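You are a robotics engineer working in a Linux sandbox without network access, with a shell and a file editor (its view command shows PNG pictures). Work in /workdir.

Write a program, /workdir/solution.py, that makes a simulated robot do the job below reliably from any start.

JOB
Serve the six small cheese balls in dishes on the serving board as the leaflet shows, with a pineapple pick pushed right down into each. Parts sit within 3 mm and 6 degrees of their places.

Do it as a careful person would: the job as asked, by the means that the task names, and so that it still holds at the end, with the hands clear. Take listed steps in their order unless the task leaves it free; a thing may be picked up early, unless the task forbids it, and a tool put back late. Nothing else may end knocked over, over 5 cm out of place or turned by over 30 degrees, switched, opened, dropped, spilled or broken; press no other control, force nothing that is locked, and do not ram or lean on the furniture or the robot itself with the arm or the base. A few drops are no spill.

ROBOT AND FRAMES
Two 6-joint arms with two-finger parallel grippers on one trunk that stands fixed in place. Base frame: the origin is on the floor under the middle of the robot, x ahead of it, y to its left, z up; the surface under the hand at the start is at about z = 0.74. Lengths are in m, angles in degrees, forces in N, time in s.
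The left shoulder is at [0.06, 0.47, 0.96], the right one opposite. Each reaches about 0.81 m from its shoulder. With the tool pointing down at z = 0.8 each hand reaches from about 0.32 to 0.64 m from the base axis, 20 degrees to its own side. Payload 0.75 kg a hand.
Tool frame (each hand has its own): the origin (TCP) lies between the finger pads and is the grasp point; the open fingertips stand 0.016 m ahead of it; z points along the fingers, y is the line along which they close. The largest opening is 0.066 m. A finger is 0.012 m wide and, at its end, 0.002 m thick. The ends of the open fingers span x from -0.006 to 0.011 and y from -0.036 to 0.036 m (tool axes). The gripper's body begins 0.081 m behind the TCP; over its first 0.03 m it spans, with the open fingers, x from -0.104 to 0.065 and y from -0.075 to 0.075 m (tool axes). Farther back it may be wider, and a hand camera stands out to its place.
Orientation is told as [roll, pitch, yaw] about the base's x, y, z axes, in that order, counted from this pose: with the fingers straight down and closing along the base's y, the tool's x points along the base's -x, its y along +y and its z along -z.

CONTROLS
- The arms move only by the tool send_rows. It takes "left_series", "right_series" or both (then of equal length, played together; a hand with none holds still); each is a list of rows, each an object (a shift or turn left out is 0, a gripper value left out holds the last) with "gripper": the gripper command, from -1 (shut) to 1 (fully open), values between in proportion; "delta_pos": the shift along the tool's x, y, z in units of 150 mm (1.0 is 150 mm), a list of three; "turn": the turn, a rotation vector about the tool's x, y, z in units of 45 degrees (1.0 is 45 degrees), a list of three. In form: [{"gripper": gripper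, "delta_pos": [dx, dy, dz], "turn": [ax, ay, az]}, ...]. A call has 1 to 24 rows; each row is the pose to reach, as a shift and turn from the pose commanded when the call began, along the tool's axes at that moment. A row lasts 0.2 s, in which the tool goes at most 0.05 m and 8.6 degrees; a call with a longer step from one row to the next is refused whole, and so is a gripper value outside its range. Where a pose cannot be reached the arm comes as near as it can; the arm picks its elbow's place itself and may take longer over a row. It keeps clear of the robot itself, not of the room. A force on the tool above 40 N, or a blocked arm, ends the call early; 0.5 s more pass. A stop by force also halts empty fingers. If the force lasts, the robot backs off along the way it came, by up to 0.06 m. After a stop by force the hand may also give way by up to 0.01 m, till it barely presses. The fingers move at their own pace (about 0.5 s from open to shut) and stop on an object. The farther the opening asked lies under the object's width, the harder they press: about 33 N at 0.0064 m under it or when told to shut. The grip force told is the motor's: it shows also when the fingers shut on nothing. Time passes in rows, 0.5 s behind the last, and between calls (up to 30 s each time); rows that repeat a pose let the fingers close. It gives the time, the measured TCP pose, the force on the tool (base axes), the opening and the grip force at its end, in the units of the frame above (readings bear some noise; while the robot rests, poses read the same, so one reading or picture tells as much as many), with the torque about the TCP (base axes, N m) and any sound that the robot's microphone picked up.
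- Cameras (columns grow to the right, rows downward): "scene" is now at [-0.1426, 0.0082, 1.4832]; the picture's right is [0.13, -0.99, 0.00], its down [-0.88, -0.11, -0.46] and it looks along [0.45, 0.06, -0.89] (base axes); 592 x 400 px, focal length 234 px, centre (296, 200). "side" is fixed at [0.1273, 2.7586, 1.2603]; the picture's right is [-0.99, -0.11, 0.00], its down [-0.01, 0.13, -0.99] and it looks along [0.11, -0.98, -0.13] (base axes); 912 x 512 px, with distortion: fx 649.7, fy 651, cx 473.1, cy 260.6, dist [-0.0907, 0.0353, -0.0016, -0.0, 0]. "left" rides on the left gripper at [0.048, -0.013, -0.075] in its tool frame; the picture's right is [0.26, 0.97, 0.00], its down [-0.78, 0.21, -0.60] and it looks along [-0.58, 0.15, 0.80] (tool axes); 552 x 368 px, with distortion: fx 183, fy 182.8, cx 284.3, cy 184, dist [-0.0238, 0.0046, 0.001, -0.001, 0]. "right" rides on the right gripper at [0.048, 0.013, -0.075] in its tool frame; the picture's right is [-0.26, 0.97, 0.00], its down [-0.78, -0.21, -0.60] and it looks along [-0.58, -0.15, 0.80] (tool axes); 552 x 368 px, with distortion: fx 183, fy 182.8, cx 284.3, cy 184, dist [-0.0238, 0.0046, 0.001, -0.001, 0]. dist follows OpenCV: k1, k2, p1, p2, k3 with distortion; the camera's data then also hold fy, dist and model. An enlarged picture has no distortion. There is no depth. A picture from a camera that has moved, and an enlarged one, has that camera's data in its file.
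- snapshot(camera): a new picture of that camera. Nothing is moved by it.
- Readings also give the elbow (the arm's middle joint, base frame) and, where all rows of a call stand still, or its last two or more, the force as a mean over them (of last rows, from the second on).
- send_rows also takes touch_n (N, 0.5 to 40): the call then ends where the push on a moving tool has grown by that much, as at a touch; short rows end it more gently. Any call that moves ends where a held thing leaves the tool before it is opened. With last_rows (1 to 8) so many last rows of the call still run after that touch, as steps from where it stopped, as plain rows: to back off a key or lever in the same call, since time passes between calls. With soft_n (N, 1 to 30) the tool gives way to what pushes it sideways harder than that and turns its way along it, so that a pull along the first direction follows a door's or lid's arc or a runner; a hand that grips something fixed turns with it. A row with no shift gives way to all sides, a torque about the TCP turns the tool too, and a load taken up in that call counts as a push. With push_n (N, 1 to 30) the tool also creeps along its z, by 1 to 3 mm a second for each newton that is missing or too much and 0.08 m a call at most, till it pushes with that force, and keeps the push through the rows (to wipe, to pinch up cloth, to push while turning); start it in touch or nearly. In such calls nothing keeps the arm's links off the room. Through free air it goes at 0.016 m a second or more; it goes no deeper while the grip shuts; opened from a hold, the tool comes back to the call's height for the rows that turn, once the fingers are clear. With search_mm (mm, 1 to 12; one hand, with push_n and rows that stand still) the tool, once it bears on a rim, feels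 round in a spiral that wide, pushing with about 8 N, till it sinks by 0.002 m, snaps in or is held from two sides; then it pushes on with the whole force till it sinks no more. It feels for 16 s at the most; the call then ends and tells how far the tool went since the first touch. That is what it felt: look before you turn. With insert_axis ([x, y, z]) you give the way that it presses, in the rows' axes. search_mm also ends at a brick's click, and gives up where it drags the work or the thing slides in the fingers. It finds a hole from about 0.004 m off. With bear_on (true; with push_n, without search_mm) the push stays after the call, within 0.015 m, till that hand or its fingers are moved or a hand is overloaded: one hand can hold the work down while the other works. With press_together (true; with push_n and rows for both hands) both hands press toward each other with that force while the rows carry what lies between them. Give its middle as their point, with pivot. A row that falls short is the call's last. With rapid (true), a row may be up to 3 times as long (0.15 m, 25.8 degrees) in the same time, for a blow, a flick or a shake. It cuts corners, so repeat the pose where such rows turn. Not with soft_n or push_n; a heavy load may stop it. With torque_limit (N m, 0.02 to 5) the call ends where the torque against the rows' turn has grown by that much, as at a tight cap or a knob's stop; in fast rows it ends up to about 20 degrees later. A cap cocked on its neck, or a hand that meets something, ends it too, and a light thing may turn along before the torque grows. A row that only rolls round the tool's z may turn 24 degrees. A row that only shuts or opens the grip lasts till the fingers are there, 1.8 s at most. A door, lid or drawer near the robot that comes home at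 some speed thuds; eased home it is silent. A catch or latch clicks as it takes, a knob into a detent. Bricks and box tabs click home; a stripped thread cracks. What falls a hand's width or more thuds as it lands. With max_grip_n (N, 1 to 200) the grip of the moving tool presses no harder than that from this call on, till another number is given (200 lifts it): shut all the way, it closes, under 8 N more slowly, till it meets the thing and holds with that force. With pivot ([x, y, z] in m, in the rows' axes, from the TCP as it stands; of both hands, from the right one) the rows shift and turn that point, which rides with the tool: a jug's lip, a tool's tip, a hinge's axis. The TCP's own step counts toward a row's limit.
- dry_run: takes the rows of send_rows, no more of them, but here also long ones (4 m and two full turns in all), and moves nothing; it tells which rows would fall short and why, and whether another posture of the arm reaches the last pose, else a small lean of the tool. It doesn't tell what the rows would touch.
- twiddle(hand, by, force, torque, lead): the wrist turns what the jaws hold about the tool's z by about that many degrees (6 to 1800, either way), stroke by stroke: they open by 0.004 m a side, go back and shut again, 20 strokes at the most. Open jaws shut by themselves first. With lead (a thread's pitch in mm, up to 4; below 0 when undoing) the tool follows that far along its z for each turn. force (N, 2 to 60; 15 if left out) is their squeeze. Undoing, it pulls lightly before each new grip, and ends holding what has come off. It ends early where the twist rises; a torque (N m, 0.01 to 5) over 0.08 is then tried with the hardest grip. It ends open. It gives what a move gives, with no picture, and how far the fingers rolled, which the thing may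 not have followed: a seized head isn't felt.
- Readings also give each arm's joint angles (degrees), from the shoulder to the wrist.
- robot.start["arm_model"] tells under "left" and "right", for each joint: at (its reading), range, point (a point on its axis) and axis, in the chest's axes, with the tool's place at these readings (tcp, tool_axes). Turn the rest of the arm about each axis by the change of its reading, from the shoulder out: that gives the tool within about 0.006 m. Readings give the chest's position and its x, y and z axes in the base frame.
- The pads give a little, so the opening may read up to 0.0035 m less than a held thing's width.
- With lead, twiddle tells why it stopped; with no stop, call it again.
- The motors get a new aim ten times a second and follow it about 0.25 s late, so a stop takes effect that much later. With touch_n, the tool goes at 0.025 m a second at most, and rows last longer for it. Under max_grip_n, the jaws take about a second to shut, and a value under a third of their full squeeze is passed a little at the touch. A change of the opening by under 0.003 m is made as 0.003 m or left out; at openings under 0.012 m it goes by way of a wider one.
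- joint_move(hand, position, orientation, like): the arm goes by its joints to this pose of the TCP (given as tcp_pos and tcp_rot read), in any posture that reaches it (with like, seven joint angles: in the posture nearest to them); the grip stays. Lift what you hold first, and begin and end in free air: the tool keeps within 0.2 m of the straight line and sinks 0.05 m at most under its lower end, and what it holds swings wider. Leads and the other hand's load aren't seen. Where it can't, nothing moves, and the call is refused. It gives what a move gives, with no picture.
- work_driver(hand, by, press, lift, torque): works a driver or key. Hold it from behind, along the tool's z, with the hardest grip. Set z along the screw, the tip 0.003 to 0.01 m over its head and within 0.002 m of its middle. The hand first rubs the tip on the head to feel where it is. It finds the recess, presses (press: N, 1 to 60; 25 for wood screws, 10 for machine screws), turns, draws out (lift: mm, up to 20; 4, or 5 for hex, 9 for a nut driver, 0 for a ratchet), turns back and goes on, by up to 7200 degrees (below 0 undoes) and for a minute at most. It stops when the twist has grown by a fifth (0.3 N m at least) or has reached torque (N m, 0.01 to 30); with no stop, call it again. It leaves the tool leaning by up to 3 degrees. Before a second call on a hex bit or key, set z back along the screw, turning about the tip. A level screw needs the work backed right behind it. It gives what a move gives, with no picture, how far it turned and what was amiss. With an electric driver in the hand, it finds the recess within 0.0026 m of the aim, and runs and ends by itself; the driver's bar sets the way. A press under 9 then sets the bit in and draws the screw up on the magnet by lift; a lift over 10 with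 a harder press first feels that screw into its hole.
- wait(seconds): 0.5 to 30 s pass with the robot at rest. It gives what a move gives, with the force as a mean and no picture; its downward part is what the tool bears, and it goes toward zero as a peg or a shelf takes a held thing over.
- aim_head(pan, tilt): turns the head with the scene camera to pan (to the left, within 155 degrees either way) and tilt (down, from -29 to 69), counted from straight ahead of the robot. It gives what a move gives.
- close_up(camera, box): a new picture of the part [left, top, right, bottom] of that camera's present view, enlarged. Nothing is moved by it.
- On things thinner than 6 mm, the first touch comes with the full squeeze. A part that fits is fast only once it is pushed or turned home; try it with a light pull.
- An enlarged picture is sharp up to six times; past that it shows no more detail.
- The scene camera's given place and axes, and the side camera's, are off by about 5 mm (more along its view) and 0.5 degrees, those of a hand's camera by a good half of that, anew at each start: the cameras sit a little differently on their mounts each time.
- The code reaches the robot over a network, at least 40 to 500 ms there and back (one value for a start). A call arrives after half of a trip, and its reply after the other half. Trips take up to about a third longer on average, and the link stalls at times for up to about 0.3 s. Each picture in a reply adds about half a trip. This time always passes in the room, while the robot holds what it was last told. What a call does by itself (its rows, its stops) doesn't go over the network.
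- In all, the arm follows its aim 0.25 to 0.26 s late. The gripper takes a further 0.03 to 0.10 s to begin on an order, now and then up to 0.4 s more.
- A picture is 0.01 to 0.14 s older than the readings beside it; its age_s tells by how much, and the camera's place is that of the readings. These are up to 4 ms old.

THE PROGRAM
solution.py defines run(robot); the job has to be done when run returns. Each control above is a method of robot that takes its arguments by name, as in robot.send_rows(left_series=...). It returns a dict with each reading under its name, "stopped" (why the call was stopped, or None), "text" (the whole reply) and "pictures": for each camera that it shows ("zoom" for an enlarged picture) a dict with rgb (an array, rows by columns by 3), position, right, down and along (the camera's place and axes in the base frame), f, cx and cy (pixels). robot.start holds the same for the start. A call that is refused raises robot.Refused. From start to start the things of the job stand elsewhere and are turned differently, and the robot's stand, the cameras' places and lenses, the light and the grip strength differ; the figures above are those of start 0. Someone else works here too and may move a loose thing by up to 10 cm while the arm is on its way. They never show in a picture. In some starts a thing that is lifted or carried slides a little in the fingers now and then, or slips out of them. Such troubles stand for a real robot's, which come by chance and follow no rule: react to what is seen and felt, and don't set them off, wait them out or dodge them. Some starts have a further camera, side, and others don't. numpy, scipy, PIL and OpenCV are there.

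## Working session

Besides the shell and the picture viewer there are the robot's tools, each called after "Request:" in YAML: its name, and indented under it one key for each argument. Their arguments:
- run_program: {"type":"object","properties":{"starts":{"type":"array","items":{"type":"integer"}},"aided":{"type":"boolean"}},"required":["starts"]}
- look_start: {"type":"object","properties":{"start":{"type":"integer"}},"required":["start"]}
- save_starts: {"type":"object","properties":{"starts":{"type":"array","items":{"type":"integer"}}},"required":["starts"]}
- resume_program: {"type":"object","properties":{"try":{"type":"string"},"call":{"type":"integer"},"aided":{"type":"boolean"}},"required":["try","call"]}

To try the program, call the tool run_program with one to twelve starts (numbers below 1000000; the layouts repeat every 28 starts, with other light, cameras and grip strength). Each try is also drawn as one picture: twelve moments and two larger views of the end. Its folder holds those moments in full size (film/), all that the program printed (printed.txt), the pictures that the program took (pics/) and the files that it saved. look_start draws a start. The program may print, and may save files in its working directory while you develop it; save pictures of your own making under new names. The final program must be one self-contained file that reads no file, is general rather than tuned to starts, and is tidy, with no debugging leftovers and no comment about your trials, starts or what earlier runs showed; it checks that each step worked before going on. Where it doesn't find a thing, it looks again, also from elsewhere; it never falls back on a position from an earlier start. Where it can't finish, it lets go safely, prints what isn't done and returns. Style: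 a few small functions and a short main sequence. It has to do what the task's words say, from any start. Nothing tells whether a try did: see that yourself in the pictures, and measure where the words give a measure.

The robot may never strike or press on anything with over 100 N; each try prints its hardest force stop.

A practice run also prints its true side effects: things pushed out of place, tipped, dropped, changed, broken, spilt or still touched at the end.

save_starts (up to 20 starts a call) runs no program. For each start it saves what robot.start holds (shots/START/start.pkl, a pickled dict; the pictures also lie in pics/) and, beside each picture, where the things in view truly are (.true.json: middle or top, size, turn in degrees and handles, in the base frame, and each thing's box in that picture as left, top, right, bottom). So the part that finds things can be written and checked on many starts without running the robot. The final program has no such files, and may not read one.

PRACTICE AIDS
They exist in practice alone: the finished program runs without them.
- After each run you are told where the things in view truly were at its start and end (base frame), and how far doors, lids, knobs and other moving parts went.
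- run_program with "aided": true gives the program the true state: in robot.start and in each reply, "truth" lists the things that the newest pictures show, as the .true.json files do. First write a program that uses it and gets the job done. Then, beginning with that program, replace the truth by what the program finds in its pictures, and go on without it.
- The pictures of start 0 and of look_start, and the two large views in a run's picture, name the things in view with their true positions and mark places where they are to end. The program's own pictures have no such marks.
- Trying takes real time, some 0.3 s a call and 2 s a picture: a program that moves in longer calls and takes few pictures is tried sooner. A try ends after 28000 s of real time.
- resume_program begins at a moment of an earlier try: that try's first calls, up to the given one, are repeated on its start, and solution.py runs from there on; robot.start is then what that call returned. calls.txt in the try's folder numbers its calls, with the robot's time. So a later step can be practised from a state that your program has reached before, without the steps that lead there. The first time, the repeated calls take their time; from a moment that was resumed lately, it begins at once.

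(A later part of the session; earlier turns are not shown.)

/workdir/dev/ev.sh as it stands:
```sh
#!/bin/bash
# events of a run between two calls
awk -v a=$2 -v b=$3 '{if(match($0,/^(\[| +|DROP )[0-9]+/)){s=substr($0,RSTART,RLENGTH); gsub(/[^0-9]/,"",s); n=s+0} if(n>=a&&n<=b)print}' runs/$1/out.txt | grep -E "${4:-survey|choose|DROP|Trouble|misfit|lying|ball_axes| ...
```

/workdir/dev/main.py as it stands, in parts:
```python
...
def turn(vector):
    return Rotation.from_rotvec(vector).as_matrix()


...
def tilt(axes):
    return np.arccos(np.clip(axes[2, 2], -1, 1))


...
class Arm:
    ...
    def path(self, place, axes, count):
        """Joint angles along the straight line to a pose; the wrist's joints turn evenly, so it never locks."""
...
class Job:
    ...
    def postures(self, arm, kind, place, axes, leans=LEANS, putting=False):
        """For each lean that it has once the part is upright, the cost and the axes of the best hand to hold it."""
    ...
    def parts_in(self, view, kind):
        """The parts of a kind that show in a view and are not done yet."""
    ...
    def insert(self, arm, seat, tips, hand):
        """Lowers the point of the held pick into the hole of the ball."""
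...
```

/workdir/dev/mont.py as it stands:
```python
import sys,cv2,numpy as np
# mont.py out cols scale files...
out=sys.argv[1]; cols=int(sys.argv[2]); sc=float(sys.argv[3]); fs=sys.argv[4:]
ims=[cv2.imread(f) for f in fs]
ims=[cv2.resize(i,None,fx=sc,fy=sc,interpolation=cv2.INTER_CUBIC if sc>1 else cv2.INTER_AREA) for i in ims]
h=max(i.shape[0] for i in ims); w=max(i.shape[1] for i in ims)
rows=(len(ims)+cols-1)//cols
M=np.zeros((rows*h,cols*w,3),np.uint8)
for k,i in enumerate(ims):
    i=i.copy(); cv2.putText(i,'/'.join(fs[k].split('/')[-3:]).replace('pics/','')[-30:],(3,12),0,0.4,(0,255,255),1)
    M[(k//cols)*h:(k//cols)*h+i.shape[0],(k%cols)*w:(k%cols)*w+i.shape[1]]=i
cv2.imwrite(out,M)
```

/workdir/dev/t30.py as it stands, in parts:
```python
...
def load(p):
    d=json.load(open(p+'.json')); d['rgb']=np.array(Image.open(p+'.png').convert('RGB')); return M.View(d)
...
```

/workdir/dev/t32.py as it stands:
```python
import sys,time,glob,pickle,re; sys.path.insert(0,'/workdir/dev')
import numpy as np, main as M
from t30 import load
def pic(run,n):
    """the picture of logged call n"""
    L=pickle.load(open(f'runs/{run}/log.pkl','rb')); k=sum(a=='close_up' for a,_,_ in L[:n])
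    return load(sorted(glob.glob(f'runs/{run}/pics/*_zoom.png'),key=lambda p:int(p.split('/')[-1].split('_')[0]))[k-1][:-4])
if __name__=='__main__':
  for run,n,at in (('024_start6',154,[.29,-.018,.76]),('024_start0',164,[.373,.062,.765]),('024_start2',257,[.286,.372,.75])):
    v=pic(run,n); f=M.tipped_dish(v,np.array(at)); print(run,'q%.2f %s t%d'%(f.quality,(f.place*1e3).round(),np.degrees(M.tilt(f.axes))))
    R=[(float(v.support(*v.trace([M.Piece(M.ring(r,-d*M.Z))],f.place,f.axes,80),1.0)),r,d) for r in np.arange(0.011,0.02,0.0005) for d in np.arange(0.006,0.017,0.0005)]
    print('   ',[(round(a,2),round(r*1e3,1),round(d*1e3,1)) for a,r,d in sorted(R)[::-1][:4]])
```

Request:
run_program:
  starts: [1,5,9,14,3,4,8,12]
  aided: true

```text
start 1: the program ran to its end; ended at 2124 s after 857 calls; force stops 0; side effects: bites paprika1 on the floor; picture: runs/027_start1/film.png
truly, at the start (base frame, m): serving board middle [0.43, 0.02, 0.749], turned -90.0 degrees; tasting dish middle [0.293, 0.33, 0.749], turned 49.0 degrees; pecan cheese ball middle [0.328, -0.196, 0.762], turned -99.0 degrees; tasting dish middle [0.281, 0.08, 0.749], turned -31.0 degrees; chive cheese ball middle [0.399, -0.207, 0.762], turned -99.0 degrees; tasting dish middle [0.44, 0.309, 0.749], turned -9.0 degrees; paprika cheese ball middle [0.317, -0.263, 0.762], turned -99.0 degrees; tasting dish middle [0.415, 0.226, 0.749], turned -15.0 degrees; paprika cheese ball middle [0.307, -0.33, 0.762], turned -99.0 degrees; tasting dish middle [0.565, 0.276, 0.749], turned -79.0 degrees; pecan cheese ball middle [0.378, -0.341, 0.762], turned -99.0 degrees; tasting dish middle [0.577, 0.118, 0.749], turned -41.0 degrees; chive cheese ball middle [0.388, -0.274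, 0.762], turned -99.0 degrees; pineapple pick middle [0.557, -0.166, 0.775], turned -82.0 degrees; pineapple pick middle [0.564, -0.211, 0.775], turned -82.0 degrees; pineapple pick middle [0.57, -0.255, 0.775], turned -82.0 degrees
truly, at the end (base frame, m): serving board middle [0.431, 0.021, 0.749], turned -90.0 degrees; tasting dish middle [0.468, 0.129, 0.76], turned 98.0 degrees; pecan cheese ball middle [0.392, 0.13, 0.775], turned -130.0 degrees; tasting dish middle [0.469, -0.027, 0.76], turned -71.0 degrees; chive cheese ball middle [0.469, -0.028, 0.775], turned -48.0 degrees; tasting dish middle [0.394, 0.049, 0.76], turned -83.0 degrees; paprika cheese ball middle [0.469, 0.129, 0.775], turned -132.0 degrees; tasting dish middle [0.393, -0.027, 0.76], turned -5.0 degrees; paprika cheese ball middle [0.017, -0.282, 0.018], turned 106.0 degrees; tasting dish middle [0.47, 0.049, 0.76], turned -90.0 degrees; pecan cheese ball middle [0.47, 0.05, 0.775], turned -19.0 degrees; tasting dish middle [0.393, 0.128, 0.76], turned -11.0 degrees; chive cheese ball middle [0.394, 0.051, 0.775], turned 47.0 degrees; pineapple pick middle [0.557, -0.166, 0.775], turned -82.0 degrees; pineapple pick middle [0.564, -0.211, 0.775], turned -82.0 degrees; pineapple pick middle [0.57, -0.255, 0.775], turned -82.0 degrees

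start 5: the program ran to its end; ended at 2260 s after 1110 calls; force stops 0; side effects: none; picture: runs/027_start5/film.png
truly, at the start (base frame, m): serving board middle [0.424, 0.062, 0.749], turned -170.0 degrees; tasting dish middle [0.273, 0.393, 0.749], turned -89.0 degrees; pecan cheese ball middle [0.299, -0.176, 0.762], turned -65.0 degrees; tasting dish middle [0.326, 0.296, 0.749], turned -91.0 degrees; chive cheese ball middle [0.364, -0.146, 0.762], turned -65.0 degrees; tasting dish middle [0.495, 0.484, 0.749], turned 50.0 degrees; paprika cheese ball middle [0.327, -0.237, 0.762], turned -65.0 degrees; tasting dish middle [0.4, 0.248, 0.749], turned -95.0 degrees; paprika cheese ball middle [0.355, -0.299, 0.762], turned -65.0 degrees; tasting dish middle [0.542, 0.368, 0.749], turned -97.0 degrees; pecan cheese ball middle [0.421, -0.269, 0.762], turned -65.0 degrees; tasting dish middle [0.541, 0.283, 0.749], turned -84.0 degrees; chive cheese ball middle [0.393, -0.208, 0.762], turned -65.0 degrees; pineapple pick middle [0.525, -0.134, 0.775], turned -83.0 degrees; pineapple pick middle [0.53, -0.179, 0.775], turned -83.0 degrees; pineapple pick middle [0.535, -0.223, 0.775], turned -83.0 degrees
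truly, at the end (base frame, m): serving board middle [0.425, 0.063, 0.749], turned -170.0 degrees; tasting dish middle [0.459, 0.031, 0.76], turned -47.0 degrees; pecan cheese ball middle [0.46, 0.031, 0.775], turned -135.0 degrees; tasting dish middle [0.524, 0.119, 0.76], turned -151.0 degrees; chive cheese ball middle [0.448, 0.107, 0.775], turned -15.0 degrees; tasting dish middle [0.448, 0.107, 0.76], turned -30.0 degrees; paprika cheese ball middle [0.538, 0.045, 0.775], turned -106.0 degrees; tasting dish middle [0.384, 0.016, 0.76], turned -166.0 degrees; paprika cheese ball middle [0.37, 0.093, 0.775], turned 15.0 degrees; tasting dish middle [0.537, 0.044, 0.76], turned -85.0 degrees; pecan cheese ball middle [0.525, 0.118, 0.775], turned 6.0 degrees; tasting dish middle [0.37, 0.092, 0.76], turned -127.0 degrees; chive cheese ball middle [0.385, 0.017, 0.775], turned 2.0 degrees; pineapple pick middle [0.385, 0.017, 0.805], turned -170.0 degrees; pineapple pick middle [0.46, 0.031, 0.805], turned -80.0 degrees; pineapple pick middle [0.448, 0.107, 0.805], turned -171.0 degrees

start 9: the program ran to its end; ended at 3651 s after 1808 calls; force stops 2, the hardest at 43 N; side effects: none; picture: runs/027_start9/film.png
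truly, at the start (base frame, m): serving board middle [0.376, 0.029, 0.749], turned -101.0 degrees; tasting dish middle [0.266, 0.461, 0.749], turned 127.0 degrees; pecan cheese ball middle [0.272, -0.249, 0.762], turned -65.0 degrees; tasting dish middle [0.307, 0.308, 0.749], turned 60.0 degrees; chive cheese ball middle [0.338, -0.219, 0.762], turned -65.0 degrees; tasting dish middle [0.369, 0.4, 0.749], turned 28.0 degrees; paprika cheese ball middle [0.301, -0.311, 0.762], turned -65.0 degrees; tasting dish middle [0.415, 0.257, 0.749], turned -9.0 degrees; paprika cheese ball middle [0.329, -0.373, 0.762], turned -65.0 degrees; tasting dish middle [0.499, 0.384, 0.749], turned -38.0 degrees; pecan cheese ball middle [0.395, -0.342, 0.762], turned -65.0 degrees; tasting dish middle [0.722, 0.293, 0.749], turned 145.0 degrees; chive cheese ball middle [0.366, -0.281, 0.762], turned -65.0 degrees; pineapple pick middle [0.604, -0.161, 0.775], turned -93.0 degrees; pineapple pick middle [0.602, -0.206, 0.775], turned -93.0 degrees; pineapple pick middle [0.6, -0.251, 0.775], turned -93.0 degrees
truly, at the end (base frame, m): serving board middle [0.375, 0.028, 0.749], turned -101.0 degrees; tasting dish middle [0.418, 0.051, 0.76], turned 168.0 degrees; pecan cheese ball middle [0.418, 0.05, 0.775], turned -97.0 degrees; tasting dish middle [0.404, -0.027, 0.76], turned 97.0 degrees; chive cheese ball middle [0.403, -0.028, 0.775], turned -28.0 degrees; tasting dish middle [0.432, 0.127, 0.76], turned 67.0 degrees; paprika cheese ball middle [0.432, 0.126, 0.775], turned -88.0 degrees; tasting dish middle [0.344, 0.066, 0.76], turned -96.0 degrees; paprika cheese ball middle [0.327, -0.012, 0.775], turned 26.0 degrees; tasting dish middle [0.359, 0.14, 0.76],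 turned -69.0 degrees; pecan cheese ball middle [0.359, 0.141, 0.775], turned 14.0 degrees; tasting dish middle [0.327, -0.013, 0.76], turned 86.0 degrees; chive cheese ball middle [0.343, 0.063, 0.775], turned 67.0 degrees; pineapple pick middle [0.403, -0.028, 0.805], turned -11.0 degrees; pineapple pick middle [0.327, -0.012, 0.805], turned -102.0 degrees; pineapple pick middle [0.418, 0.05, 0.805], turned -100.0 degrees

start 14: the program ran to its end; ended at 1302 s after 641 calls; force stops 0; side effects: none; picture: runs/027_start14/film.png
truly, at the start (base frame, m): serving board middle [0.369, 0.002, 0.749], turned -9.0 degrees; tasting dish middle [0.276, 0.328, 0.749], turned -76.0 degrees; pecan cheese ball middle [0.279, -0.167, 0.762], turned -99.0 degrees; tasting dish middle [0.286, 0.247, 0.749], turned 89.0 degrees; chive cheese ball middle [0.35, -0.178, 0.762], turned -99.0 degrees; tasting dish middle [0.383, 0.365, 0.749], turned -112.0 degrees; paprika cheese ball middle [0.268, -0.234, 0.762], turned -99.0 degrees; tasting dish middle [0.399, 0.174, 0.749], turned -49.0 degrees; paprika cheese ball middle [0.258, -0.301, 0.762], turned -99.0 degrees; tasting dish middle [0.514, 0.342, 0.749], turned 156.0 degrees; pecan cheese ball middle [0.329, -0.312, 0.762], turned -99.0 degrees; tasting dish middle [0.513, 0.227, 0.749], turned 178.0 degrees; chive cheese ball middle [0.339, -0.245, 0.762], turned -99.0 degrees; pineapple pick middle [0.459, -0.152, 0.775], turned -83.0 degrees; pineapple pick middle [0.465, -0.196, 0.775], turned -83.0 degrees; pineapple pick middle [0.471, -0.241, 0.775], turned -83.0 degrees
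truly, at the end (base frame, m): serving board middle [0.369, 0.001, 0.749], turned -8.0 degrees; tasting dish middle [0.422, 0.033, 0.76], turned -34.0 degrees; pecan cheese ball middle [0.257, -0.02, 0.775], turned -132.0 degrees; tasting dish middle [0.412, -0.044, 0.76], turned 131.0 degrees; chive cheese ball middle [0.333, -0.033, 0.775], turned -46.0 degrees; tasting dish middle [0.345, 0.044, 0.76], turned -101.0 degrees; paprika cheese ball middle [0.267, 0.054, 0.775], turned -97.0 degrees; tasting dish middle [0.334, -0.032, 0.76], turned -97.0 degrees; paprika cheese ball middle [0.203, -0.283, 0.758], turned -77.0 degrees; tasting dish middle [0.267, 0.054, 0.76], turned 54.0 degrees; pecan cheese ball middle [0.346, 0.044, 0.775], turned 41.0 degrees; tasting dish middle [0.258, -0.019, 0.76], turned 70.0 degrees; chive cheese ball middle [0.422, 0.031, 0.775], turned -33.0 degrees; pineapple pick middle [0.459, -0.152, 0.775], turned -83.0 degrees; pineapple pick middle [0.465, -0.196, 0.775], turned -83.0 degrees; pineapple pick middle [0.471, -0.241, 0.775], turned -83.0 degrees

start 3: the program ran to its end; ended at 1845 s after 926 calls; force stops 0; side effects: none; picture: runs/027_start3/film.png
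truly, at the start (base frame, m): serving board middle [0.425, 0.085, 0.749], turned 24.0 degrees; tasting dish middle [0.356, 0.396, 0.749], turned -94.0 degrees; pecan cheese ball middle [0.298, -0.199, 0.762], turned -95.0 degrees; tasting dish middle [0.305, 0.31, 0.749], turned -47.0 degrees; chive cheese ball middle [0.37, -0.205, 0.762], turned -95.0 degrees; tasting dish middle [0.469, 0.355, 0.749], turned 6.0 degrees; paprika cheese ball middle [0.293, -0.267, 0.762], turned -95.0 degrees; tasting dish middle [0.436, 0.269, 0.749], turned -93.0 degrees; paprika cheese ball middle [0.287, -0.335, 0.762], turned -95.0 degrees; tasting dish middle [0.471, 0.454, 0.749], turned -145.0 degrees; pecan cheese ball middle [0.359, -0.341, 0.762], turned -95.0 degrees; tasting dish middle [0.652, 0.252, 0.749], turned 78.0 degrees; chive cheese ball middle [0.364, -0.273, 0.762], turned -95.0 degrees; pineapple pick middle [0.564, -0.202, 0.775], turned -95.0 degrees; pineapple pick middle [0.56, -0.247, 0.775], turned -95.0 degrees; pineapple pick middle [0.556, -0.292, 0.775], turned -95.0 degrees
truly, at the end (base frame, m): serving board middle [0.425, 0.085, 0.749], turned 24.0 degrees; tasting dish middle [0.342, 0.007, 0.76], turned 170.0 degrees; pecan cheese ball middle [0.381, 0.108, 0.775], turned -131.0 degrees; tasting dish middle [0.483, 0.069, 0.76], turned 0.0 degrees; chive cheese ball middle [0.452, 0.139, 0.775], turned -31.0 degrees; tasting dish middle [0.381, 0.107, 0.76], turned -51.0 degrees; paprika cheese ball middle [0.483, 0.071, 0.775], turned -132.0 degrees; tasting dish middle [0.452, 0.138, 0.76], turned -122.0 degrees; paprika cheese ball middle [0.311, 0.077, 0.775], turned -112.0 degrees; tasting dish middle [0.412, 0.037, 0.76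], turned 119.0 degrees; pecan cheese ball middle [0.341, 0.006, 0.775], turned -112.0 degrees; tasting dish middle [0.311, 0.076, 0.76], turned 1.0 degrees; chive cheese ball middle [0.412, 0.037, 0.775], turned -123.0 degrees; pineapple pick middle [0.311, 0.077, 0.805], turned 24.0 degrees; pineapple pick middle [0.452, 0.139, 0.805], turned -67.0 degrees; pineapple pick middle [0.381, 0.108, 0.805], turned -66.0 degrees

start 4: the program ran to its end; ended at 2736 s after 1298 calls; force stops 0; side effects: none; picture: runs/027_start4/film.png
truly, at the start (base frame, m): serving board middle [0.413, 0.026, 0.749], turned -88.0 degrees; tasting dish middle [0.379, 0.481, 0.749], turned 71.0 degrees; pecan cheese ball middle [0.32, -0.211, 0.762], turned -84.0 degrees; tasting dish middle [0.324, 0.234, 0.749], turned 13.0 degrees; chive cheese ball middle [0.391, -0.204, 0.762], turned -84.0 degrees; tasting dish middle [0.307, 0.33, 0.749], turned -89.0 degrees; paprika cheese ball middle [0.326, -0.279, 0.762], turned -84.0 degrees; tasting dish middle [0.448, 0.228, 0.749], turned -95.0 degrees; paprika cheese ball middle [0.333, -0.346, 0.762], turned -84.0 degrees; tasting dish middle [0.673, 0.368, 0.749], turned 138.0 degrees; pecan cheese ball middle [0.404, -0.339, 0.762], turned -84.0 degrees; tasting dish middle [0.524, 0.325, 0.749], turned 3.0 degrees; chive cheese ball middle [0.398, -0.272, 0.762], turned -84.0 degrees; pineapple pick middle [0.557, -0.142, 0.775], turned -90.0 degrees; pineapple pick middle [0.557, -0.187, 0.775], turned -90.0 degrees; pineapple pick middle [0.557, -0.232, 0.775], turned -90.0 degrees
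truly, at the end (base frame, m): serving board middle [0.413, 0.026, 0.749], turned -88.0 degrees; tasting dish middle [0.448, 0.135, 0.76], turned 82.0 degrees; pecan cheese ball middle [0.449, 0.056, 0.775], turned -30.0 degrees; tasting dish middle [0.449, 0.055, 0.76], turned -50.0 degrees; chive cheese ball middle [0.451, -0.022, 0.775], turned -106.0 degrees; tasting dish middle [0.375, -0.022, 0.76], turned -56.0 degrees; paprika cheese ball middle [0.448, 0.134, 0.775], turned -93.0 degrees; tasting dish middle [0.373, 0.055, 0.76], turned -85.0 degrees; paprika cheese ball middle [0.374, -0.021, 0.775], turned -86.0 degrees; tasting dish middle [0.372, 0.132, 0.76], turned 129.0 degrees; pecan cheese ball middle [0.372, 0.132, 0.775], turned -82.0 degrees; tasting dish middle [0.452, -0.022, 0.76], turned -47.0 degrees; chive cheese ball middle [0.373, 0.056, 0.775], turned -93.0 degrees; pineapple pick middle [0.448, 0.134, 0.805], turned 92.0 degrees; pineapple pick middle [0.372, 0.132, 0.805], turned 2.0 degrees; pineapple pick middle [0.373, 0.056, 0.805], turned 91.0 degrees

start 8: the program ran to its end; ended at 2287 s after 1060 calls; force stops 0; side effects: none; picture: runs/027_start8/film.png
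truly, at the start (base frame, m): serving board middle [0.502, 0.052, 0.749], turned -34.0 degrees; tasting dish middle [0.421, 0.411, 0.749], turned 61.0 degrees; pecan cheese ball middle [0.453, -0.199, 0.762], turned -116.0 degrees; tasting dish middle [0.41, 0.289, 0.749], turned 132.0 degrees; chive cheese ball middle [0.517, -0.231, 0.762], turned -116.0 degrees; tasting dish middle [0.529, 0.419, 0.749], turned -157.0 degrees; paprika cheese ball middle [0.422, -0.26, 0.762], turned -116.0 degrees; tasting dish middle [0.515, 0.304, 0.749], turned -92.0 degrees; paprika cheese ball middle [0.392, -0.321, 0.762], turned -116.0 degrees; tasting dish middle [0.746, 0.291, 0.749], turned -159.0 degrees; pecan cheese ball middle [0.457, -0.353, 0.762], turned -116.0 degrees; tasting dish middle [0.628, 0.322, 0.749], turned 58.0 degrees; chive cheese ball middle [0.487, -0.292, 0.762], turned -116.0 degrees; pineapple pick middle [0.651, -0.156, 0.775], turned -101.0 degrees; pineapple pick middle [0.643, -0.2, 0.775], turned -101.0 degrees; pineapple pick middle [0.634, -0.245, 0.775], turned -101.0 degrees
truly, at the end (base frame, m): serving board middle [0.503, 0.056, 0.749], turned -33.0 degrees; tasting dish middle [0.499, 0.104, 0.76], turned 67.0 degrees; pecan cheese ball middle [0.497, 0.104, 0.775], turned -49.0 degrees; tasting dish middle [0.392, 0.083, 0.76], turned 147.0 degrees; chive cheese ball middle [0.562, 0.062, 0.775], turned -112.0 degrees; tasting dish middle [0.457, 0.04, 0.76], turned 148.0 degrees; paprika cheese ball middle [0.432, 0.147, 0.775], turned -89.0 degrees; tasting dish middle [0.563, 0.062, 0.76], turned -86.0 degrees; paprika cheese ball middle [0.521, -0.003, 0.775], turned -55.0 degrees; tasting dish middle [0.432, 0.148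, 0.76], turned 126.0 degrees; pecan cheese ball middle [0.391, 0.083, 0.775], turned -39.0 degrees; tasting dish middle [0.522, -0.002, 0.76], turned 40.0 degrees; chive cheese ball middle [0.456, 0.04, 0.775], turned -49.0 degrees; pineapple pick middle [0.391, 0.083, 0.805], turned -33.0 degrees; pineapple pick middle [0.497, 0.104, 0.805], turned -33.0 degrees; pineapple pick middle [0.432, 0.147, 0.805], turned -33.0 degrees

start 12: the program ran to its end; ended at 2406 s after 1162 calls; force stops 0; side effects: none; picture: runs/027_start12/film.png
truly, at the start (base frame, m): serving board middle [0.43, 0.041, 0.749], turned 6.0 degrees; tasting dish middle [0.263, 0.407, 0.749], turned -89.0 degrees; pecan cheese ball middle [0.33, -0.148, 0.762], turned -105.0 degrees; tasting dish middle [0.376, 0.365, 0.749], turned 56.0 degrees; chive cheese ball middle [0.4, -0.167, 0.762], turned -105.0 degrees; tasting dish middle [0.387, 0.49, 0.749], turned -7.0 degrees; paprika cheese ball middle [0.313, -0.214, 0.762], turned -105.0 degrees; tasting dish middle [0.389, 0.214, 0.749], turned -77.0 degrees; paprika cheese ball middle [0.296, -0.28, 0.762], turned -105.0 degrees; tasting dish middle [0.519, 0.341, 0.749], turned 14.0 degrees; pecan cheese ball middle [0.365, -0.298, 0.762], turned -105.0 degrees; tasting dish middle [0.488, 0.253, 0.749], turned -60.0 degrees; chive cheese ball middle [0.383, -0.233, 0.762], turned -105.0 degrees; pineapple pick middle [0.609, -0.182, 0.775], turned -110.0 degrees; pineapple pick middle [0.594, -0.224, 0.775], turned -110.0 degrees; pineapple pick middle [0.579, -0.266, 0.775], turned -110.0 degrees
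truly, at the end (base frame, m): serving board middle [0.43, 0.04, 0.749], turned 6.0 degrees; tasting dish middle [0.404, 0.0, 0.76], turned -53.0 degrees; pecan cheese ball middle [0.396, 0.073, 0.775], turned -58.0 degrees; tasting dish middle [0.482, 0.007, 0.76], turned 86.0 degrees; chive cheese ball middle [0.473, 0.083, 0.775], turned -123.0 degrees; tasting dish middle [0.474, 0.083, 0.76], turned 3.0 degrees; paprika cheese ball middle [0.482, 0.007, 0.775], turned -59.0 degrees; tasting dish middle [0.327, -0.009, 0.76], turned -142.0 degrees; paprika cheese ball middle [0.318, 0.068, 0.775], turned -126.0 degrees; tasting dish middle [0.397, 0.074, 0.76], turned -41.0 degrees; pecan cheese ball middle [0.326, -0.008, 0.775], turned -28.0 degrees; tasting dish middle [0.318, 0.068, 0.76], turned -37.0 degrees; chive cheese ball middle [0.404, 0.001, 0.775], turned -130.0 degrees; pineapple pick middle [0.326, -0.008, 0.805], turned -85.0 degrees; pineapple pick middle [0.523, -0.071, 0.749], turned -28.0 degrees; pineapple pick middle [0.396, 0.073, 0.805], turned 6.0 degrees
```

```bash
cd /workdir; for s in 1 5 9 14 3 4 8 12; do echo "== $s: $(grep -c '^DROP' runs/027_start$s/out.txt) drops; $(tail -2 runs/027_start$s/out.txt | tr '\n' ' ')"; done; echo; dev/ev.sh 027_start14 400 2000 'survey|DROP|Trouble|NO MOVE' | tail -22; echo; dev/ev.sh 027_start12 600 2000 'survey|DROP|Trouble|NO MOVE|lying' | tail -36
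```

```text
== 1: 2 drops; Not done: paprika ball on 1 seats, and what follows. END calls 857 sim 2123.7 real 1603 
== 5: 5 drops; All six are served. END calls 1110 sim 2260.2 real 2006 
== 9: 4 drops; Not done: pick on 1 seats, and what follows. END calls 1808 sim 3643.3 real 3231 
== 14: 2 drops; Not done: paprika ball on 1 seats, and what follows. END calls 641 sim 1302.0 real 1073 
== 3: 3 drops; All six are served. END calls 926 sim 1845.1 real 1626 
== 4: 3 drops; Not done: pick on 1 seats, and what follows. END calls 1298 sim 2736.0 real 2364 
== 8: 3 drops; All six are served. END calls 1060 sim 2286.9 real 1986 
== 12: 3 drops; Not done: pick on 1 seats, and what follows. END calls 1162 sim 2405.7 real 2187 

DROP 421 paprika ball at [330 -176 824]
[437] survey papri(199,-287,761,89)
[443] NO MOVE
! no hand can bring the paprika ball to its seat
[460] survey papri(199,-287,761,63)
[466] NO MOVE
! no hand can bring the paprika ball to its seat
[483] survey papri(199,-287,761,39)
[489] NO MOVE
! no hand can bring the paprika ball to its seat
! no paprika ball is found
[544] survey papri(199,-287,761,88)
[550] NO MOVE
! no hand can bring the paprika ball to its seat
[567] survey papri(199,-287,761,63)
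[573] NO MOVE
! no hand can bring the paprika ball to its seat
[590] survey papri(199,-287,761,39)
[596] NO MOVE
! no hand can bring the paprika ball to its seat
! no paprika ball is found

[705] survey pick(409,75,798,78) pick_(410,-167,748,76) pick(608,-222,768,70) pick(624,-179,768,65) pick(593,-265,768,63)
 710 lying q0.85 [406 -165 754] tilt 87 az 168
DROP 863 pick at [410 -65 874]
[872] survey pick(624,-179,768,67) pick_(539,-70,748,64)
[872] NO MOVE
! no hand can bring the pick to its seat
[876] survey pick(624,-179,768,68) pick_(523,-68,766,51)
[876] NO MOVE
! no hand can bring the pick to its seat
[880] survey pick(624,-179,768,68) pick_(539,-71,748,40)
[880] NO MOVE
! no hand can bring the pick to its seat
[884] survey pick(624,-179,768,67)
[961] survey pick_(533,-51,766,35)
[961] NO MOVE
! no hand can bring the pick to its seat
[999] survey pick_(531,-80,767,48)
[999] NO MOVE
! no hand can bring the pick to its seat
! no pick is found
[1046] survey pick_(539,-70,748,63)
[1046] NO MOVE
! no hand can bring the pick to its seat
[1050] survey pick_(523,-68,766,51)
[1050] NO MOVE
! no hand can bring the pick to its seat
[1054] survey pick_(539,-70,748,41)
[1054] NO MOVE
! no hand can bring the pick to its seat
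[1081] survey pick_(533,-50,766,39)
[1081] NO MOVE
! no hand can bring the pick to its seat
[1119] survey pick_(531,-80,767,48)
[1119] NO MOVE
! no hand can bring the pick to its seat
! no pick is found
```

```bash
cd /workdir; dev/ev.sh 027_start4 600 2000 'survey|DROP|Trouble|NO MOVE|lying' | head -30; echo; dev/ev.sh 027_start9 800 2000 'survey|DROP|Trouble|NO MOVE|lying|grip 1.0|misfit' | head -70; grep leaflet runs/027_start{12,4,9}/out.txt | cut -c1-120
```

```text
DROP 610 pick at [560 -319 876]
[619] survey pick(562,-186,768,70) pick(561,-276,768,69) pick(561,-231,768,67) pick(562,-141,768,67)
DROP 715 pick at [430 -25 875]
[724] survey pick(562,-186,768,67) pick(562,-141,768,66)
[866] survey pick_(418,-34,767,41)
[866] NO MOVE
 872 lying q0.82 [415 -36 767] tilt 93 az 88
[896] survey pick_(404,-204,748,75)
 901 lying q0.83 [403 -205 752] tilt 90 az 143
! no pick is found
[1021] survey pick_(618,-169,749,35)
[1021] NO MOVE
! no hand can bring the pick to its seat
! no pick is found
! no pick is found
! no pick is found
! no pick is found
! no pick is found
! no pick is found
[1287] survey pick_(609,-177,748,46)
[1287] NO MOVE
 1292 lying q0.79 [608 -179 748] tilt 93 az -36
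! the pick is not where it was seen

 811 grip 1 -> 35 at [339 57 770]
[826] misfit 13.33 [2, 1, 1, 2, 1, 2]
 852 grip 1 -> 36 at [339 50 774]
[892] misfit 13.33 [2, 1, 1, 2, 1, 2]
 909 grip 1 -> 34 at [336 66 771]
[928] misfit 13.33 [2, 1, 1, 2, 1, 2]
 950 grip 1 -> 35 at [343 52 772]
[965] misfit 13.33 [2, 1, 1, 2, 1, 2]
 983 grip 1 -> 35 at [341 55 774]
[1001] misfit 13.33 [2, 1, 1, 2, 1, 2]
 1021 grip 1 -> 36 at [336 51 774]
[1038] misfit 10.51 [2, 1, 1, 2, 1, 2]
 1063 grip 1 -> 35 at [338 55 770]
[1076] misfit 0.67 [2, 1, 1, 2, 1, 2]
 1088 grip 1 -> 35 at [300 -315 759]
 1113 grip 1 -> 36 at [322 -19 772]
[1137] misfit 0.28 [2, 1, 2, 2, 1, 2]
 1148 grip 1 -> 36 at [330 -380 760]
[1165] misfit 0.27 [2, 2, 2, 2, 1, 2]
[1173] survey pick(593,-348,768,74) pick(591,-394,768,74) pick(599,-213,768,71) pick(601,-167,768,69) pick(595,-304,768,68) pick(5
 1181 grip 1 -> 17 at [593 -394 768]
 1207 grip 1 -> 17 at [321 -23 797]
[1233] misfit 0.36 [2, 2, 2, 2, 2, 2]
 1245 grip 1 -> 17 at [599 -305 768]
[1283] misfit 0.44 [2, 3, 2, 2, 2, 2]
 1292 grip 1 -> 17 at [596 -348 768]
DROP 1297 pick at [453 -41 874]
[1306] survey pick(602,-167,768,71) pick(599,-213,768,70) pick(597,-259,768,68) pick_(633,-12,749,58)
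[1306] NO MOVE
! no hand can bring the pick to its seat
[1310] survey pick(602,-167,768,73) pick(599,-213,768,71) pick(597,-259,768,66) pick_(614,-12,767,46)
[1310] NO MOVE
! no hand can bring the pick to its seat
[1314] survey pick(602,-167,768,74) pick(599,-213,768,70) pick(598,-259,768,63)
 1323 grip 1 -> 17 at [597 -255 767]
[1350] misfit 0.41 [3, 3, 2, 2, 2, 2]
 1359 grip 1 -> 17 at [599 -213 770]
DROP 1363 pick at [543 -161 875]
[1372] survey pick(602,-167,768,72) pick_(532,-165,748,58) pick_(440,114,767,35)
[1372] NO MOVE
 1377 lying q0.84 [534 -165 752] tilt 94 az 48
 1381 grip 1 -> 17 at [535 -164 749]
[1402] survey pick_(341,-228,748,73) pick(602,-167,768,71) pick_(441,114,767,35)
 1407 lying q0.84 [338 -232 754] tilt 90 az 138
 1412 grip 1 -> 17 at [341 -231 753]
! the pick misses the hole
[1449] survey pick_(342,-227,748,74) pick(602,-167,768,71)
 1454 lying q0.85 [340 -231 754] tilt 90 az 138
 1457 grip 1 -> 17 at [341 -232 751]
! the pick misses the hole
[1477] survey pick(602,-167,768,71) pick_(441,115,767,36)
! the pick misses the hole
[1495] survey pick(602,-167,768,71)
! the pick misses the hole
[1527] survey pick_(343,-229,748,74) pick(602,-167,768,70) pick_(441,115,767,36)
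 1532 lying q0.83 [340 -232 754] tilt 90 az 140
 1535 grip 1 -> 17 at [341 -233 751]
[1556] NO MOVE
! the hand cannot go there
[1578] survey pick(602,-167,768,71) pick(322,-17,798,52)
 1587 grip 1 -> 17 at [321 -18 796]
[1624] misfit 0.57 [3, 3, 2, 3, 2, 2]
 1633 grip 1 -> 17 at [604 -167 766]
[1654] misfit 0.40 [3, 3, 2, 3, 3, 2]
! no pick is found
[1700] survey pick_(633,-12,749,59) pick_(440,114,767,35)
[1700] NO MOVE
! no hand can bring the pick to its seat
[1704] survey pick_(614,-12,767,45)
[1704] NO MOVE
runs/027_start12/out.txt:   4 leaflet q0.61 d[22.3 92.   0. ] turn[ 0.   0.  -0.3] 
runs/027_start4/out.txt:   4 leaflet q0.61 d[-27.3  10.7   0. ] turn[ 0.   0.  -4.1] 
runs/027_start9/out.txt:   4 leaflet q0.68 d[-3.  -6.3  0. ] turn[ 0.   0.  -4.5] 
```

```bash
cd /workdir; dev/ev.sh 027_start9 420 1080 'survey|DROP|Trouble|choose|ball_axes|misfit' | head -70 | cut -c1-100
```

```text
 422 ball_axes tilt 80 az -50
[422] right chive ball FALLEN79 [401 -35 773] lean -30 seat 5 goal 5
 432 ball_axes tilt 80 az -50
 453 ball_axes tilt 80 az -96
[453] misfit 13.33 [2, 1, 1, 2, 1, 1]
[453] left chive ball [399 -35 774] lean 20 seat 5 goal 5
 462 ball_axes tilt 80 az 48
[462] left chive ball FALLEN79 [401 -39 773] lean 50 seat 5 goal 5
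 468 ball_axes tilt 80 az 48
 487 ball_axes tilt 80 az -13
[487] misfit 13.33 [2, 1, 1, 2, 1, 1]
[487] left chive ball [398 -33 774] lean 20 seat 5 goal 5
 491 ball_axes tilt 80 az -10
[491] NO MOVE
 495 ball_axes tilt 80 az -10
[517] survey papri(297,-317,761,97) papri(325,-379,761,94) chive(362,-287,761,93) chive(413,251,761,
[517] left chive ball [413 251 761] lean 20 seat 5 goal 5
 522 ball_axes tilt 80 az 32
[522] left chive ball FALLEN79 [416 255 755] lean 45 seat 5 goal 5
 526 ball_axes tilt 80 az 32
 547 ball_axes tilt 80 az -20
[547] misfit 13.33 [2, 1, 1, 2, 1, 1]
[547] left chive ball [397 -34 774] lean 20 seat 5 goal 5
 552 ball_axes tilt 80 az -77
[552] right chive ball FALLEN79 [401 -31 773] lean -30 seat 5 goal 5
 562 ball_axes tilt 80 az -77
! stopped in row 9 (right hand): the held thing left the tool; the commanded pose is now the measure
[579] survey papri(297,-317,761,97) papri(325,-379,761,94) chive(362,-287,761,93) chive(398,-23,773,
[579] left chive ball [398 -23 774] lean 25 seat 5 goal 5
 584 ball_axes tilt 80 az -170
[584] right chive ball FALLEN79 [394 -33 773] lean -25 seat 5 goal 5
 593 ball_axes tilt 80 az -169
[614] misfit 0.72 [2, 1, 1, 2, 1, 1]
[614] right chive ball [362 -287 761] lean 20 seat 2 goal 2
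DROP 628 chive ball at [347 -41 824]
[644] survey papri(297,-317,761,97) papri(325,-379,761,94) chive(213,-156,761,68)
[644] right chive ball [213 -156 761] lean 30 seat 2 goal 2
 649 ball_axes tilt 80 az 154
[649] NO MOVE
! stopped in row 19 (right hand): the force on the tool passed its limit at 42 N (the readings are f
[670] survey papri(296,-317,761,97) papri(325,-379,761,94) chive(213,-157,761,69)
[670] right chive ball [213 -157 761] lean 35 seat 2 goal 2
 676 ball_axes tilt 80 az 153
[676] NO MOVE
! stopped in row 19 (right hand): the force on the tool passed its limit at 43 N (the readings are f
[697] survey papri(296,-317,761,97) papri(325,-379,761,94) chive(213,-157,761,67)
[697] right chive ball [213 -157 761] lean 35 seat 2 goal 2
 703 ball_axes tilt 80 az 144
[703] NO MOVE
 706 ball_axes tilt 80 az 144
[731] survey papri(296,-317,761,97) papri(325,-379,761,95) chive(338,-227,761,87)
[731] right chive ball [338 -227 761] lean 20 seat 2 goal 2
 736 ball_axes tilt 80 az -9
[736] right chive ball FALLEN79 [340 -228 762] lean 50 seat 4 goal 2
 740 ball_axes tilt 70 az -15
! stopped in row 8 (right hand): the held thing left the tool; the commanded pose is now the measure
[758] survey papri(296,-317,761,97) papri(325,-379,761,94) chive(340,-232,761,89)
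[758] right chive ball [340 -232 761] lean 20 seat 2 goal 2
 763 ball_axes tilt 80 az -18
[763] right chive ball FALLEN79 [341 -233 762] lean 45 seat 2 goal 2
 767 ball_axes tilt 80 az -18
 793 ball_axes tilt 80 az 167
[793] misfit 13.33 [2, 1, 1, 2, 1, 2]
[793] right chive ball [340 56 774] lean 20 seat 2 goal 2
 797 ball_axes tilt 80 az 30
[797] left chive ball FALLEN79 [343 59 773] lean 50 seat 2 goal 2
 806 ball_axes tilt 80 az 30
 826 ball_axes tilt 80 az -113
[826] misfit 13.33 [2, 1, 1, 2, 1, 2]
[826] right chive ball [336 57 774] lean 20 seat 2 goal 2
```

```bash
cd /workdir; grep -A3 -B6 'STOPPED 65[0-9]\|STOPPED 67[0-9]\|STOPPED 68[0-9]' runs/027_start9/out.txt | cut -c1-420 | head -30; python3 - <<'EOF'
import pickle,numpy as np
np.set_printoptions(suppress=True,precision=3,linewidth=170)
L=pickle.load(open('/workdir/runs/027_start9/log.pkl','rb'))
for i in range(647,656):
    n,k,r=L[i]; print(i+1,n,len(k.get('right_series',[])),r.get('right_tcp_pos'),r.get('right_tcp_rot'),r.get('right_wrist_force'),r.get('right_joint angles'),r.get('right_elbow'))
EOF
```

```text
   649 coat+ q0.62 d[-0.2  0.1 -0.2] turn[0. 0. 0.] | true [ 216. -149.  755.] err [-4.9 -7.1  2.4] tilt 111 yaw -143.0
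   649 ball_axes tilt 80 az 154
[649 1269s 1091s] choose NO MOVE
   651 grip 48.0 -> 47.0 at [ 209.9 -155.3  814.8] q [  44.  -50.   96.   37.   71. -131.]
   652 coat q0.77 d[ 0.6 -0.2  0.5] turn[0. 0. 0.] | true [ 216. -149.  755.] err [-4.3 -7.3  2.9] tilt 111 yaw -143.0
   652 coat+ q0.59 d[ 0. -0.  0.] turn[0. 0. 0.] | true [ 216. -149.  755.] err [-4.3 -7.3  2.9] tilt 111 yaw -143.0
   STOPPED 653 time: 1279.2 | left_tcp_pos: [0.2992, 0.4707, 1.0465] | left_tcp_rot: [0.0, 0.7, -0.2] | left_wrist_force: [1.7, -0.1, 1.1] | left_ft_torque: [0.04, 0.06, 0.0] | left_grip_width: 0.0482 | left_grip_force: 0.0 | left_joint angles: [-0.1, -22.1, 0.0, 114.9, 0.0, 88.0, -0.4] | left_elbow: [0.0021, 0.47, 1.26] | right_tcp_pos: [0.2454, -0.1547, 0.8191] | right_tcp_rot: [127.1, -75.5, 33.2] | right_wrist_fo
Trouble: stopped in row 19 (right hand): the force on the tool passed its limit at 42 N (the readings are from after the stop); the commanded pose is now the measured one
   654 grip 54.0 -> 54.0 at [ 223.8 -155.5  818.4] q [  34.  -17.   76.   62.  115. -141.]
[661 1299s 1115s] find_board (array([376.7,  50.7, 758. ]), np.float64(-101.2), 0.93)
--
   676 coat+ q0.60 d[ 0.1 -0.1  0. ] turn[0. 0. 0.] | true [ 216. -149.  755.] err [-4.9 -7.2  2.6] tilt 111 yaw -143.0
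   676 ball_axes tilt 80 az 153
[676 1335s 1142s] choose NO MOVE
   678 grip 48.0 -> 47.0 at [ 209.6 -156.4  815.5] q [  44.  -50.   96.   37.   72. -129.]
   679 coat q0.80 d[ 0.7 -0.   0.6] turn[0. 0. 0.] | true [ 216. -149.  755.] err [-4.2 -7.2  3.2] tilt 111 yaw -143.0
   679 coat+ q0.62 d[-0.   0.  -0.1] turn[0. 0. 0.] | true [ 216. -149.  755.] err [-4.2 -7.2  3.1] tilt 111 yaw -143.0
   STOPPED 680 time: 1344.6 | left_tcp_pos: [0.2992, 0.4706, 1.0466] | left_tcp_rot: [0.0, 0.7, 0.1] | left_wrist_force: [1.4, -0.4, 0.0] | left_ft_torque: [0.04, 0.04, -0.02] | left_grip_width: 0.0482 | left_grip_force: 0.0 | left_joint angles: [-0.1, -22.1, 0.0, 114.8, 0.0, 88.1, -0.1] | left_elbow: [0.0022, 0.4702, 1.2599] | right_tcp_pos: [0.2448, -0.1548, 0.8193] | right_tcp_rot: [126.9, -74.9, 33.7] | right_wri
Trouble: stopped in row 19 (right hand): the force on the tool passed its limit at 43 N (the readings are from after the stop); the commanded pose is now the measured one
   681 grip 54.0 -> 54.0 at [ 223.  -155.6  818.7] q [  34.  -17.   76.   62.  115. -141.]
[688 1364s 1165s] find_board (array([376.7,  50.7, 758. ]), np.float64(-101.3), 0.92)
648 send_rows 1 [0.2231, -0.1534, 0.8374] [1.2, -30.0, 161.2] [0.6, 0.8, -5.0] [48.1, 22.2, 0.0, 110.9, 30.1, 64.3, -130.9] [0.172, -0.3451, 1.215]
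649 close_up 0 None None None None None
650 send_rows 8 [0.2229, -0.152, 0.8281] [8.5, -39.9, 151.3] [-2.2, 0.1, -1.6] [44.5, 28.5, 0.0, 107.5, 36.5, 71.3, -130.5] [0.199, -0.3329, 1.1951]
651 send_rows 1 [0.2229, -0.152, 0.8282] [8.4, -39.9, 151.3] [-1.1, -1.0, -0.8] [44.5, 28.5, 0.0, 107.5, 36.5, 71.3, -130.5] [0.199, -0.3329, 1.1951]
652 close_up 0 None None None None None
653 send_rows 19 [0.2454, -0.1547, 0.8191] [127.1, -75.5, 33.2] [7.9, 5.1, -0.7] [33.6, 62.1, 0.0, 87.6, 62.1, 115.0, -141.5] [0.304, -0.3081, 1.0479]
654 send_rows 1 [0.2455, -0.1546, 0.8193] [127.2, -75.4, 33.1] [-2.8, -1.3, 2.1] [33.6, 62.1, 0.0, 87.6, 62.2, 115.0, -141.4] [0.304, -0.3081, 1.0479]
655 send_rows 9 [0.244, -0.1563, 0.8625] [127.7, -76.1, 32.9] [2.2, 1.6, -3.4] [33.6, 54.7, 0.0, 92.1, 62.9, 116.2, -139.5] [0.2931, -0.315, 1.085]
656 send_rows 6 [0.2427, -0.1574, 0.8797] [128.1, -76.8, 32.5] [0.2, 0.5, -1.1] [33.5, 51.7, 0.0, 93.9, 63.1, 116.5, -139.0] [0.2871, -0.319, 1.0989]
```

```bash
cd /workdir; python3 dev/mont.py pics/m.png 2 1 runs/027_start9/fits/0652.jpg runs/027_start9/fits/0649.jpg runs/027_start4/fits/1292.jpg $(ls runs/027_start4/pics/*_zoom.png | sort -t/ -k4 -n | tail -12 | head -1); grep -E '^   (1292) ' runs/027_start4/out.txt | cut -c1-200; dev/ev.sh 027_start4 600 730 'DROP|survey'
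```

```text
   1292 cherry q0.40 d[ 1.1 -3.7 -2.8] turn[0. 0. 0.] | true [373.   56.  797.5] err [ 237.3 -236.8  -51.3] tilt 0 yaw 91.0
   1292 lying q0.79 [ 608.7 -179.7  748.5] tilt 93 az -36
DROP 610 pick at [560 -319 876]
[619] survey pick(562,-186,768,70) pick(561,-276,768,69) pick(561,-231,768,67) pick(562,-141,768,67)
DROP 715 pick at [430 -25 875]
[724] survey pick(562,-186,768,67) pick(562,-141,768,66)
```

View /workdir/pics/m.png

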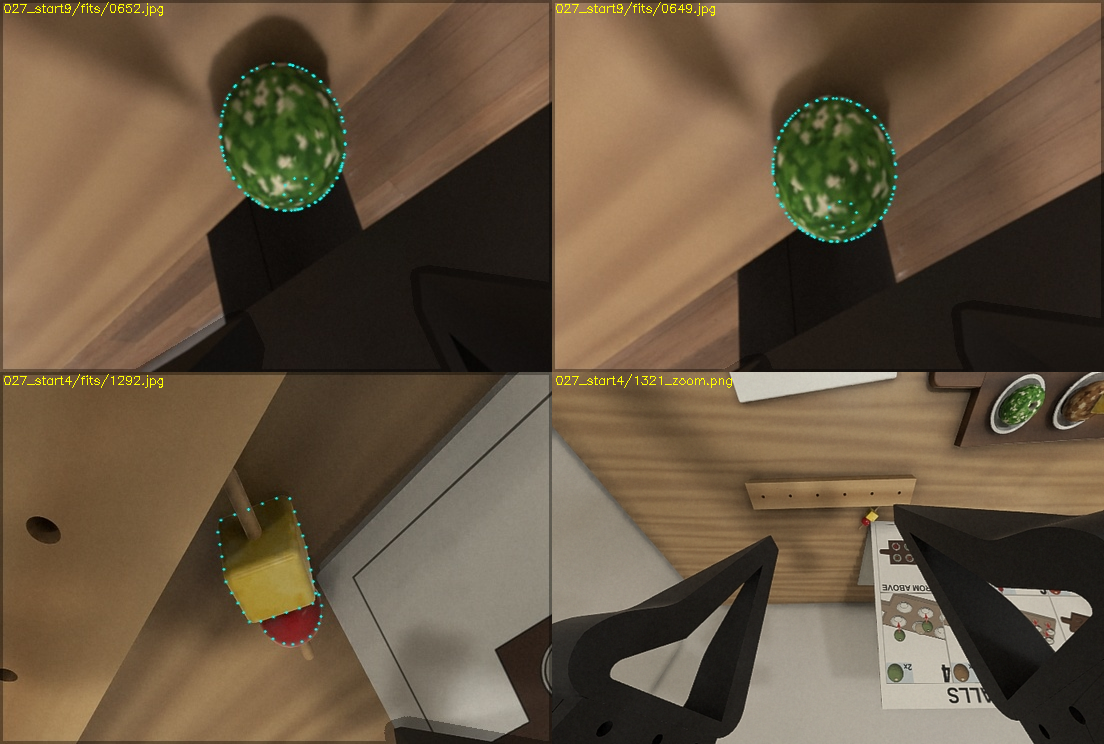

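```bash
cd /workdir; cat > dev/t35.py <<'EOF'
import sys,time; sys.path.insert(0,'/workdir/dev')
import numpy as np, main as M, pickle
from t32 import pic
np.set_printoptions(suppress=True,precision=1,linewidth=190)
def mk(board,yaw,leaf,lyaw,layers):
    j=M.Job.__new__(M.Job); j.board=M.Fit(np.array(board),M.turn(np.radians(yaw)*M.Z)); j.leaflet=M.Fit(np.array(leaf),M.turn(np.radians(lyaw)*M.Z)); j.mistaken=[]; j.layers=layers
    j.parts=[]; j.troubles=0; j.chance=np.random.default_rng(0); j.arms=[]; j.snapped=set(); j.checks=M.Counter(); j.goal=None
    for s in M.SHOULDERS:
        a=M.Arm.__new__(M.Arm); a.side=s; a.shoulder=M.SHOULDERS[s]; a.errors=np.zeros(12); a.load=None; j.arms.append(a)
    return j
if __name__=='__main__':
  j=mk([.40,.037,.758],6,[.692,.112,.74],0,[3,3,3,3,3,2])
  v=pic('027_start12',872); P=[p for p in j.parts_in(v,M.PICK)]+[p for p in j.parts_in(pic('027_start12',871),M.PICK)]
  for p in P:
    print(p.place*1e3,np.degrees(M.tilt(p.axes)),np.degrees(np.arctan2(p.axes[1,2],p.axes[0,2])))
    if M.tilt(p.axes)>1:
        for a in j.arms: print(a.side,j.postures(a,M.PICK,p.place,p.axes,M.ALL_LEANS)[0])
EOF
python3 dev/t35.py
```

```text
[ 624.3 -179.4  768. ] 8.537736462515939e-07 0.0
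[539.4 -70.7 749. ] 89.99035146033889 153.28430597016157
left [965.2 711.1 578.2 461.  356.4 458.5 469.2 470.4 367.9 282.3 218.1 365.9 426.7 702.9 592.9 508.8 335.2 273.  429.5 635.2 501.2 473.4 365.2 463.5 574.3 699.1 738. ]
right [557.5 381.  326.8 212.7 208.4 207.  211.7 135.5 153.5 268.4 329.1 389.4 474.8 823.4 639.3 532.1 444.8 374.1 217.8 177.4 241.3 213.7 208.6 206.8 212.1 435.8 588.8]
[483.8  87.4 798.5] 0.0 0.0
```

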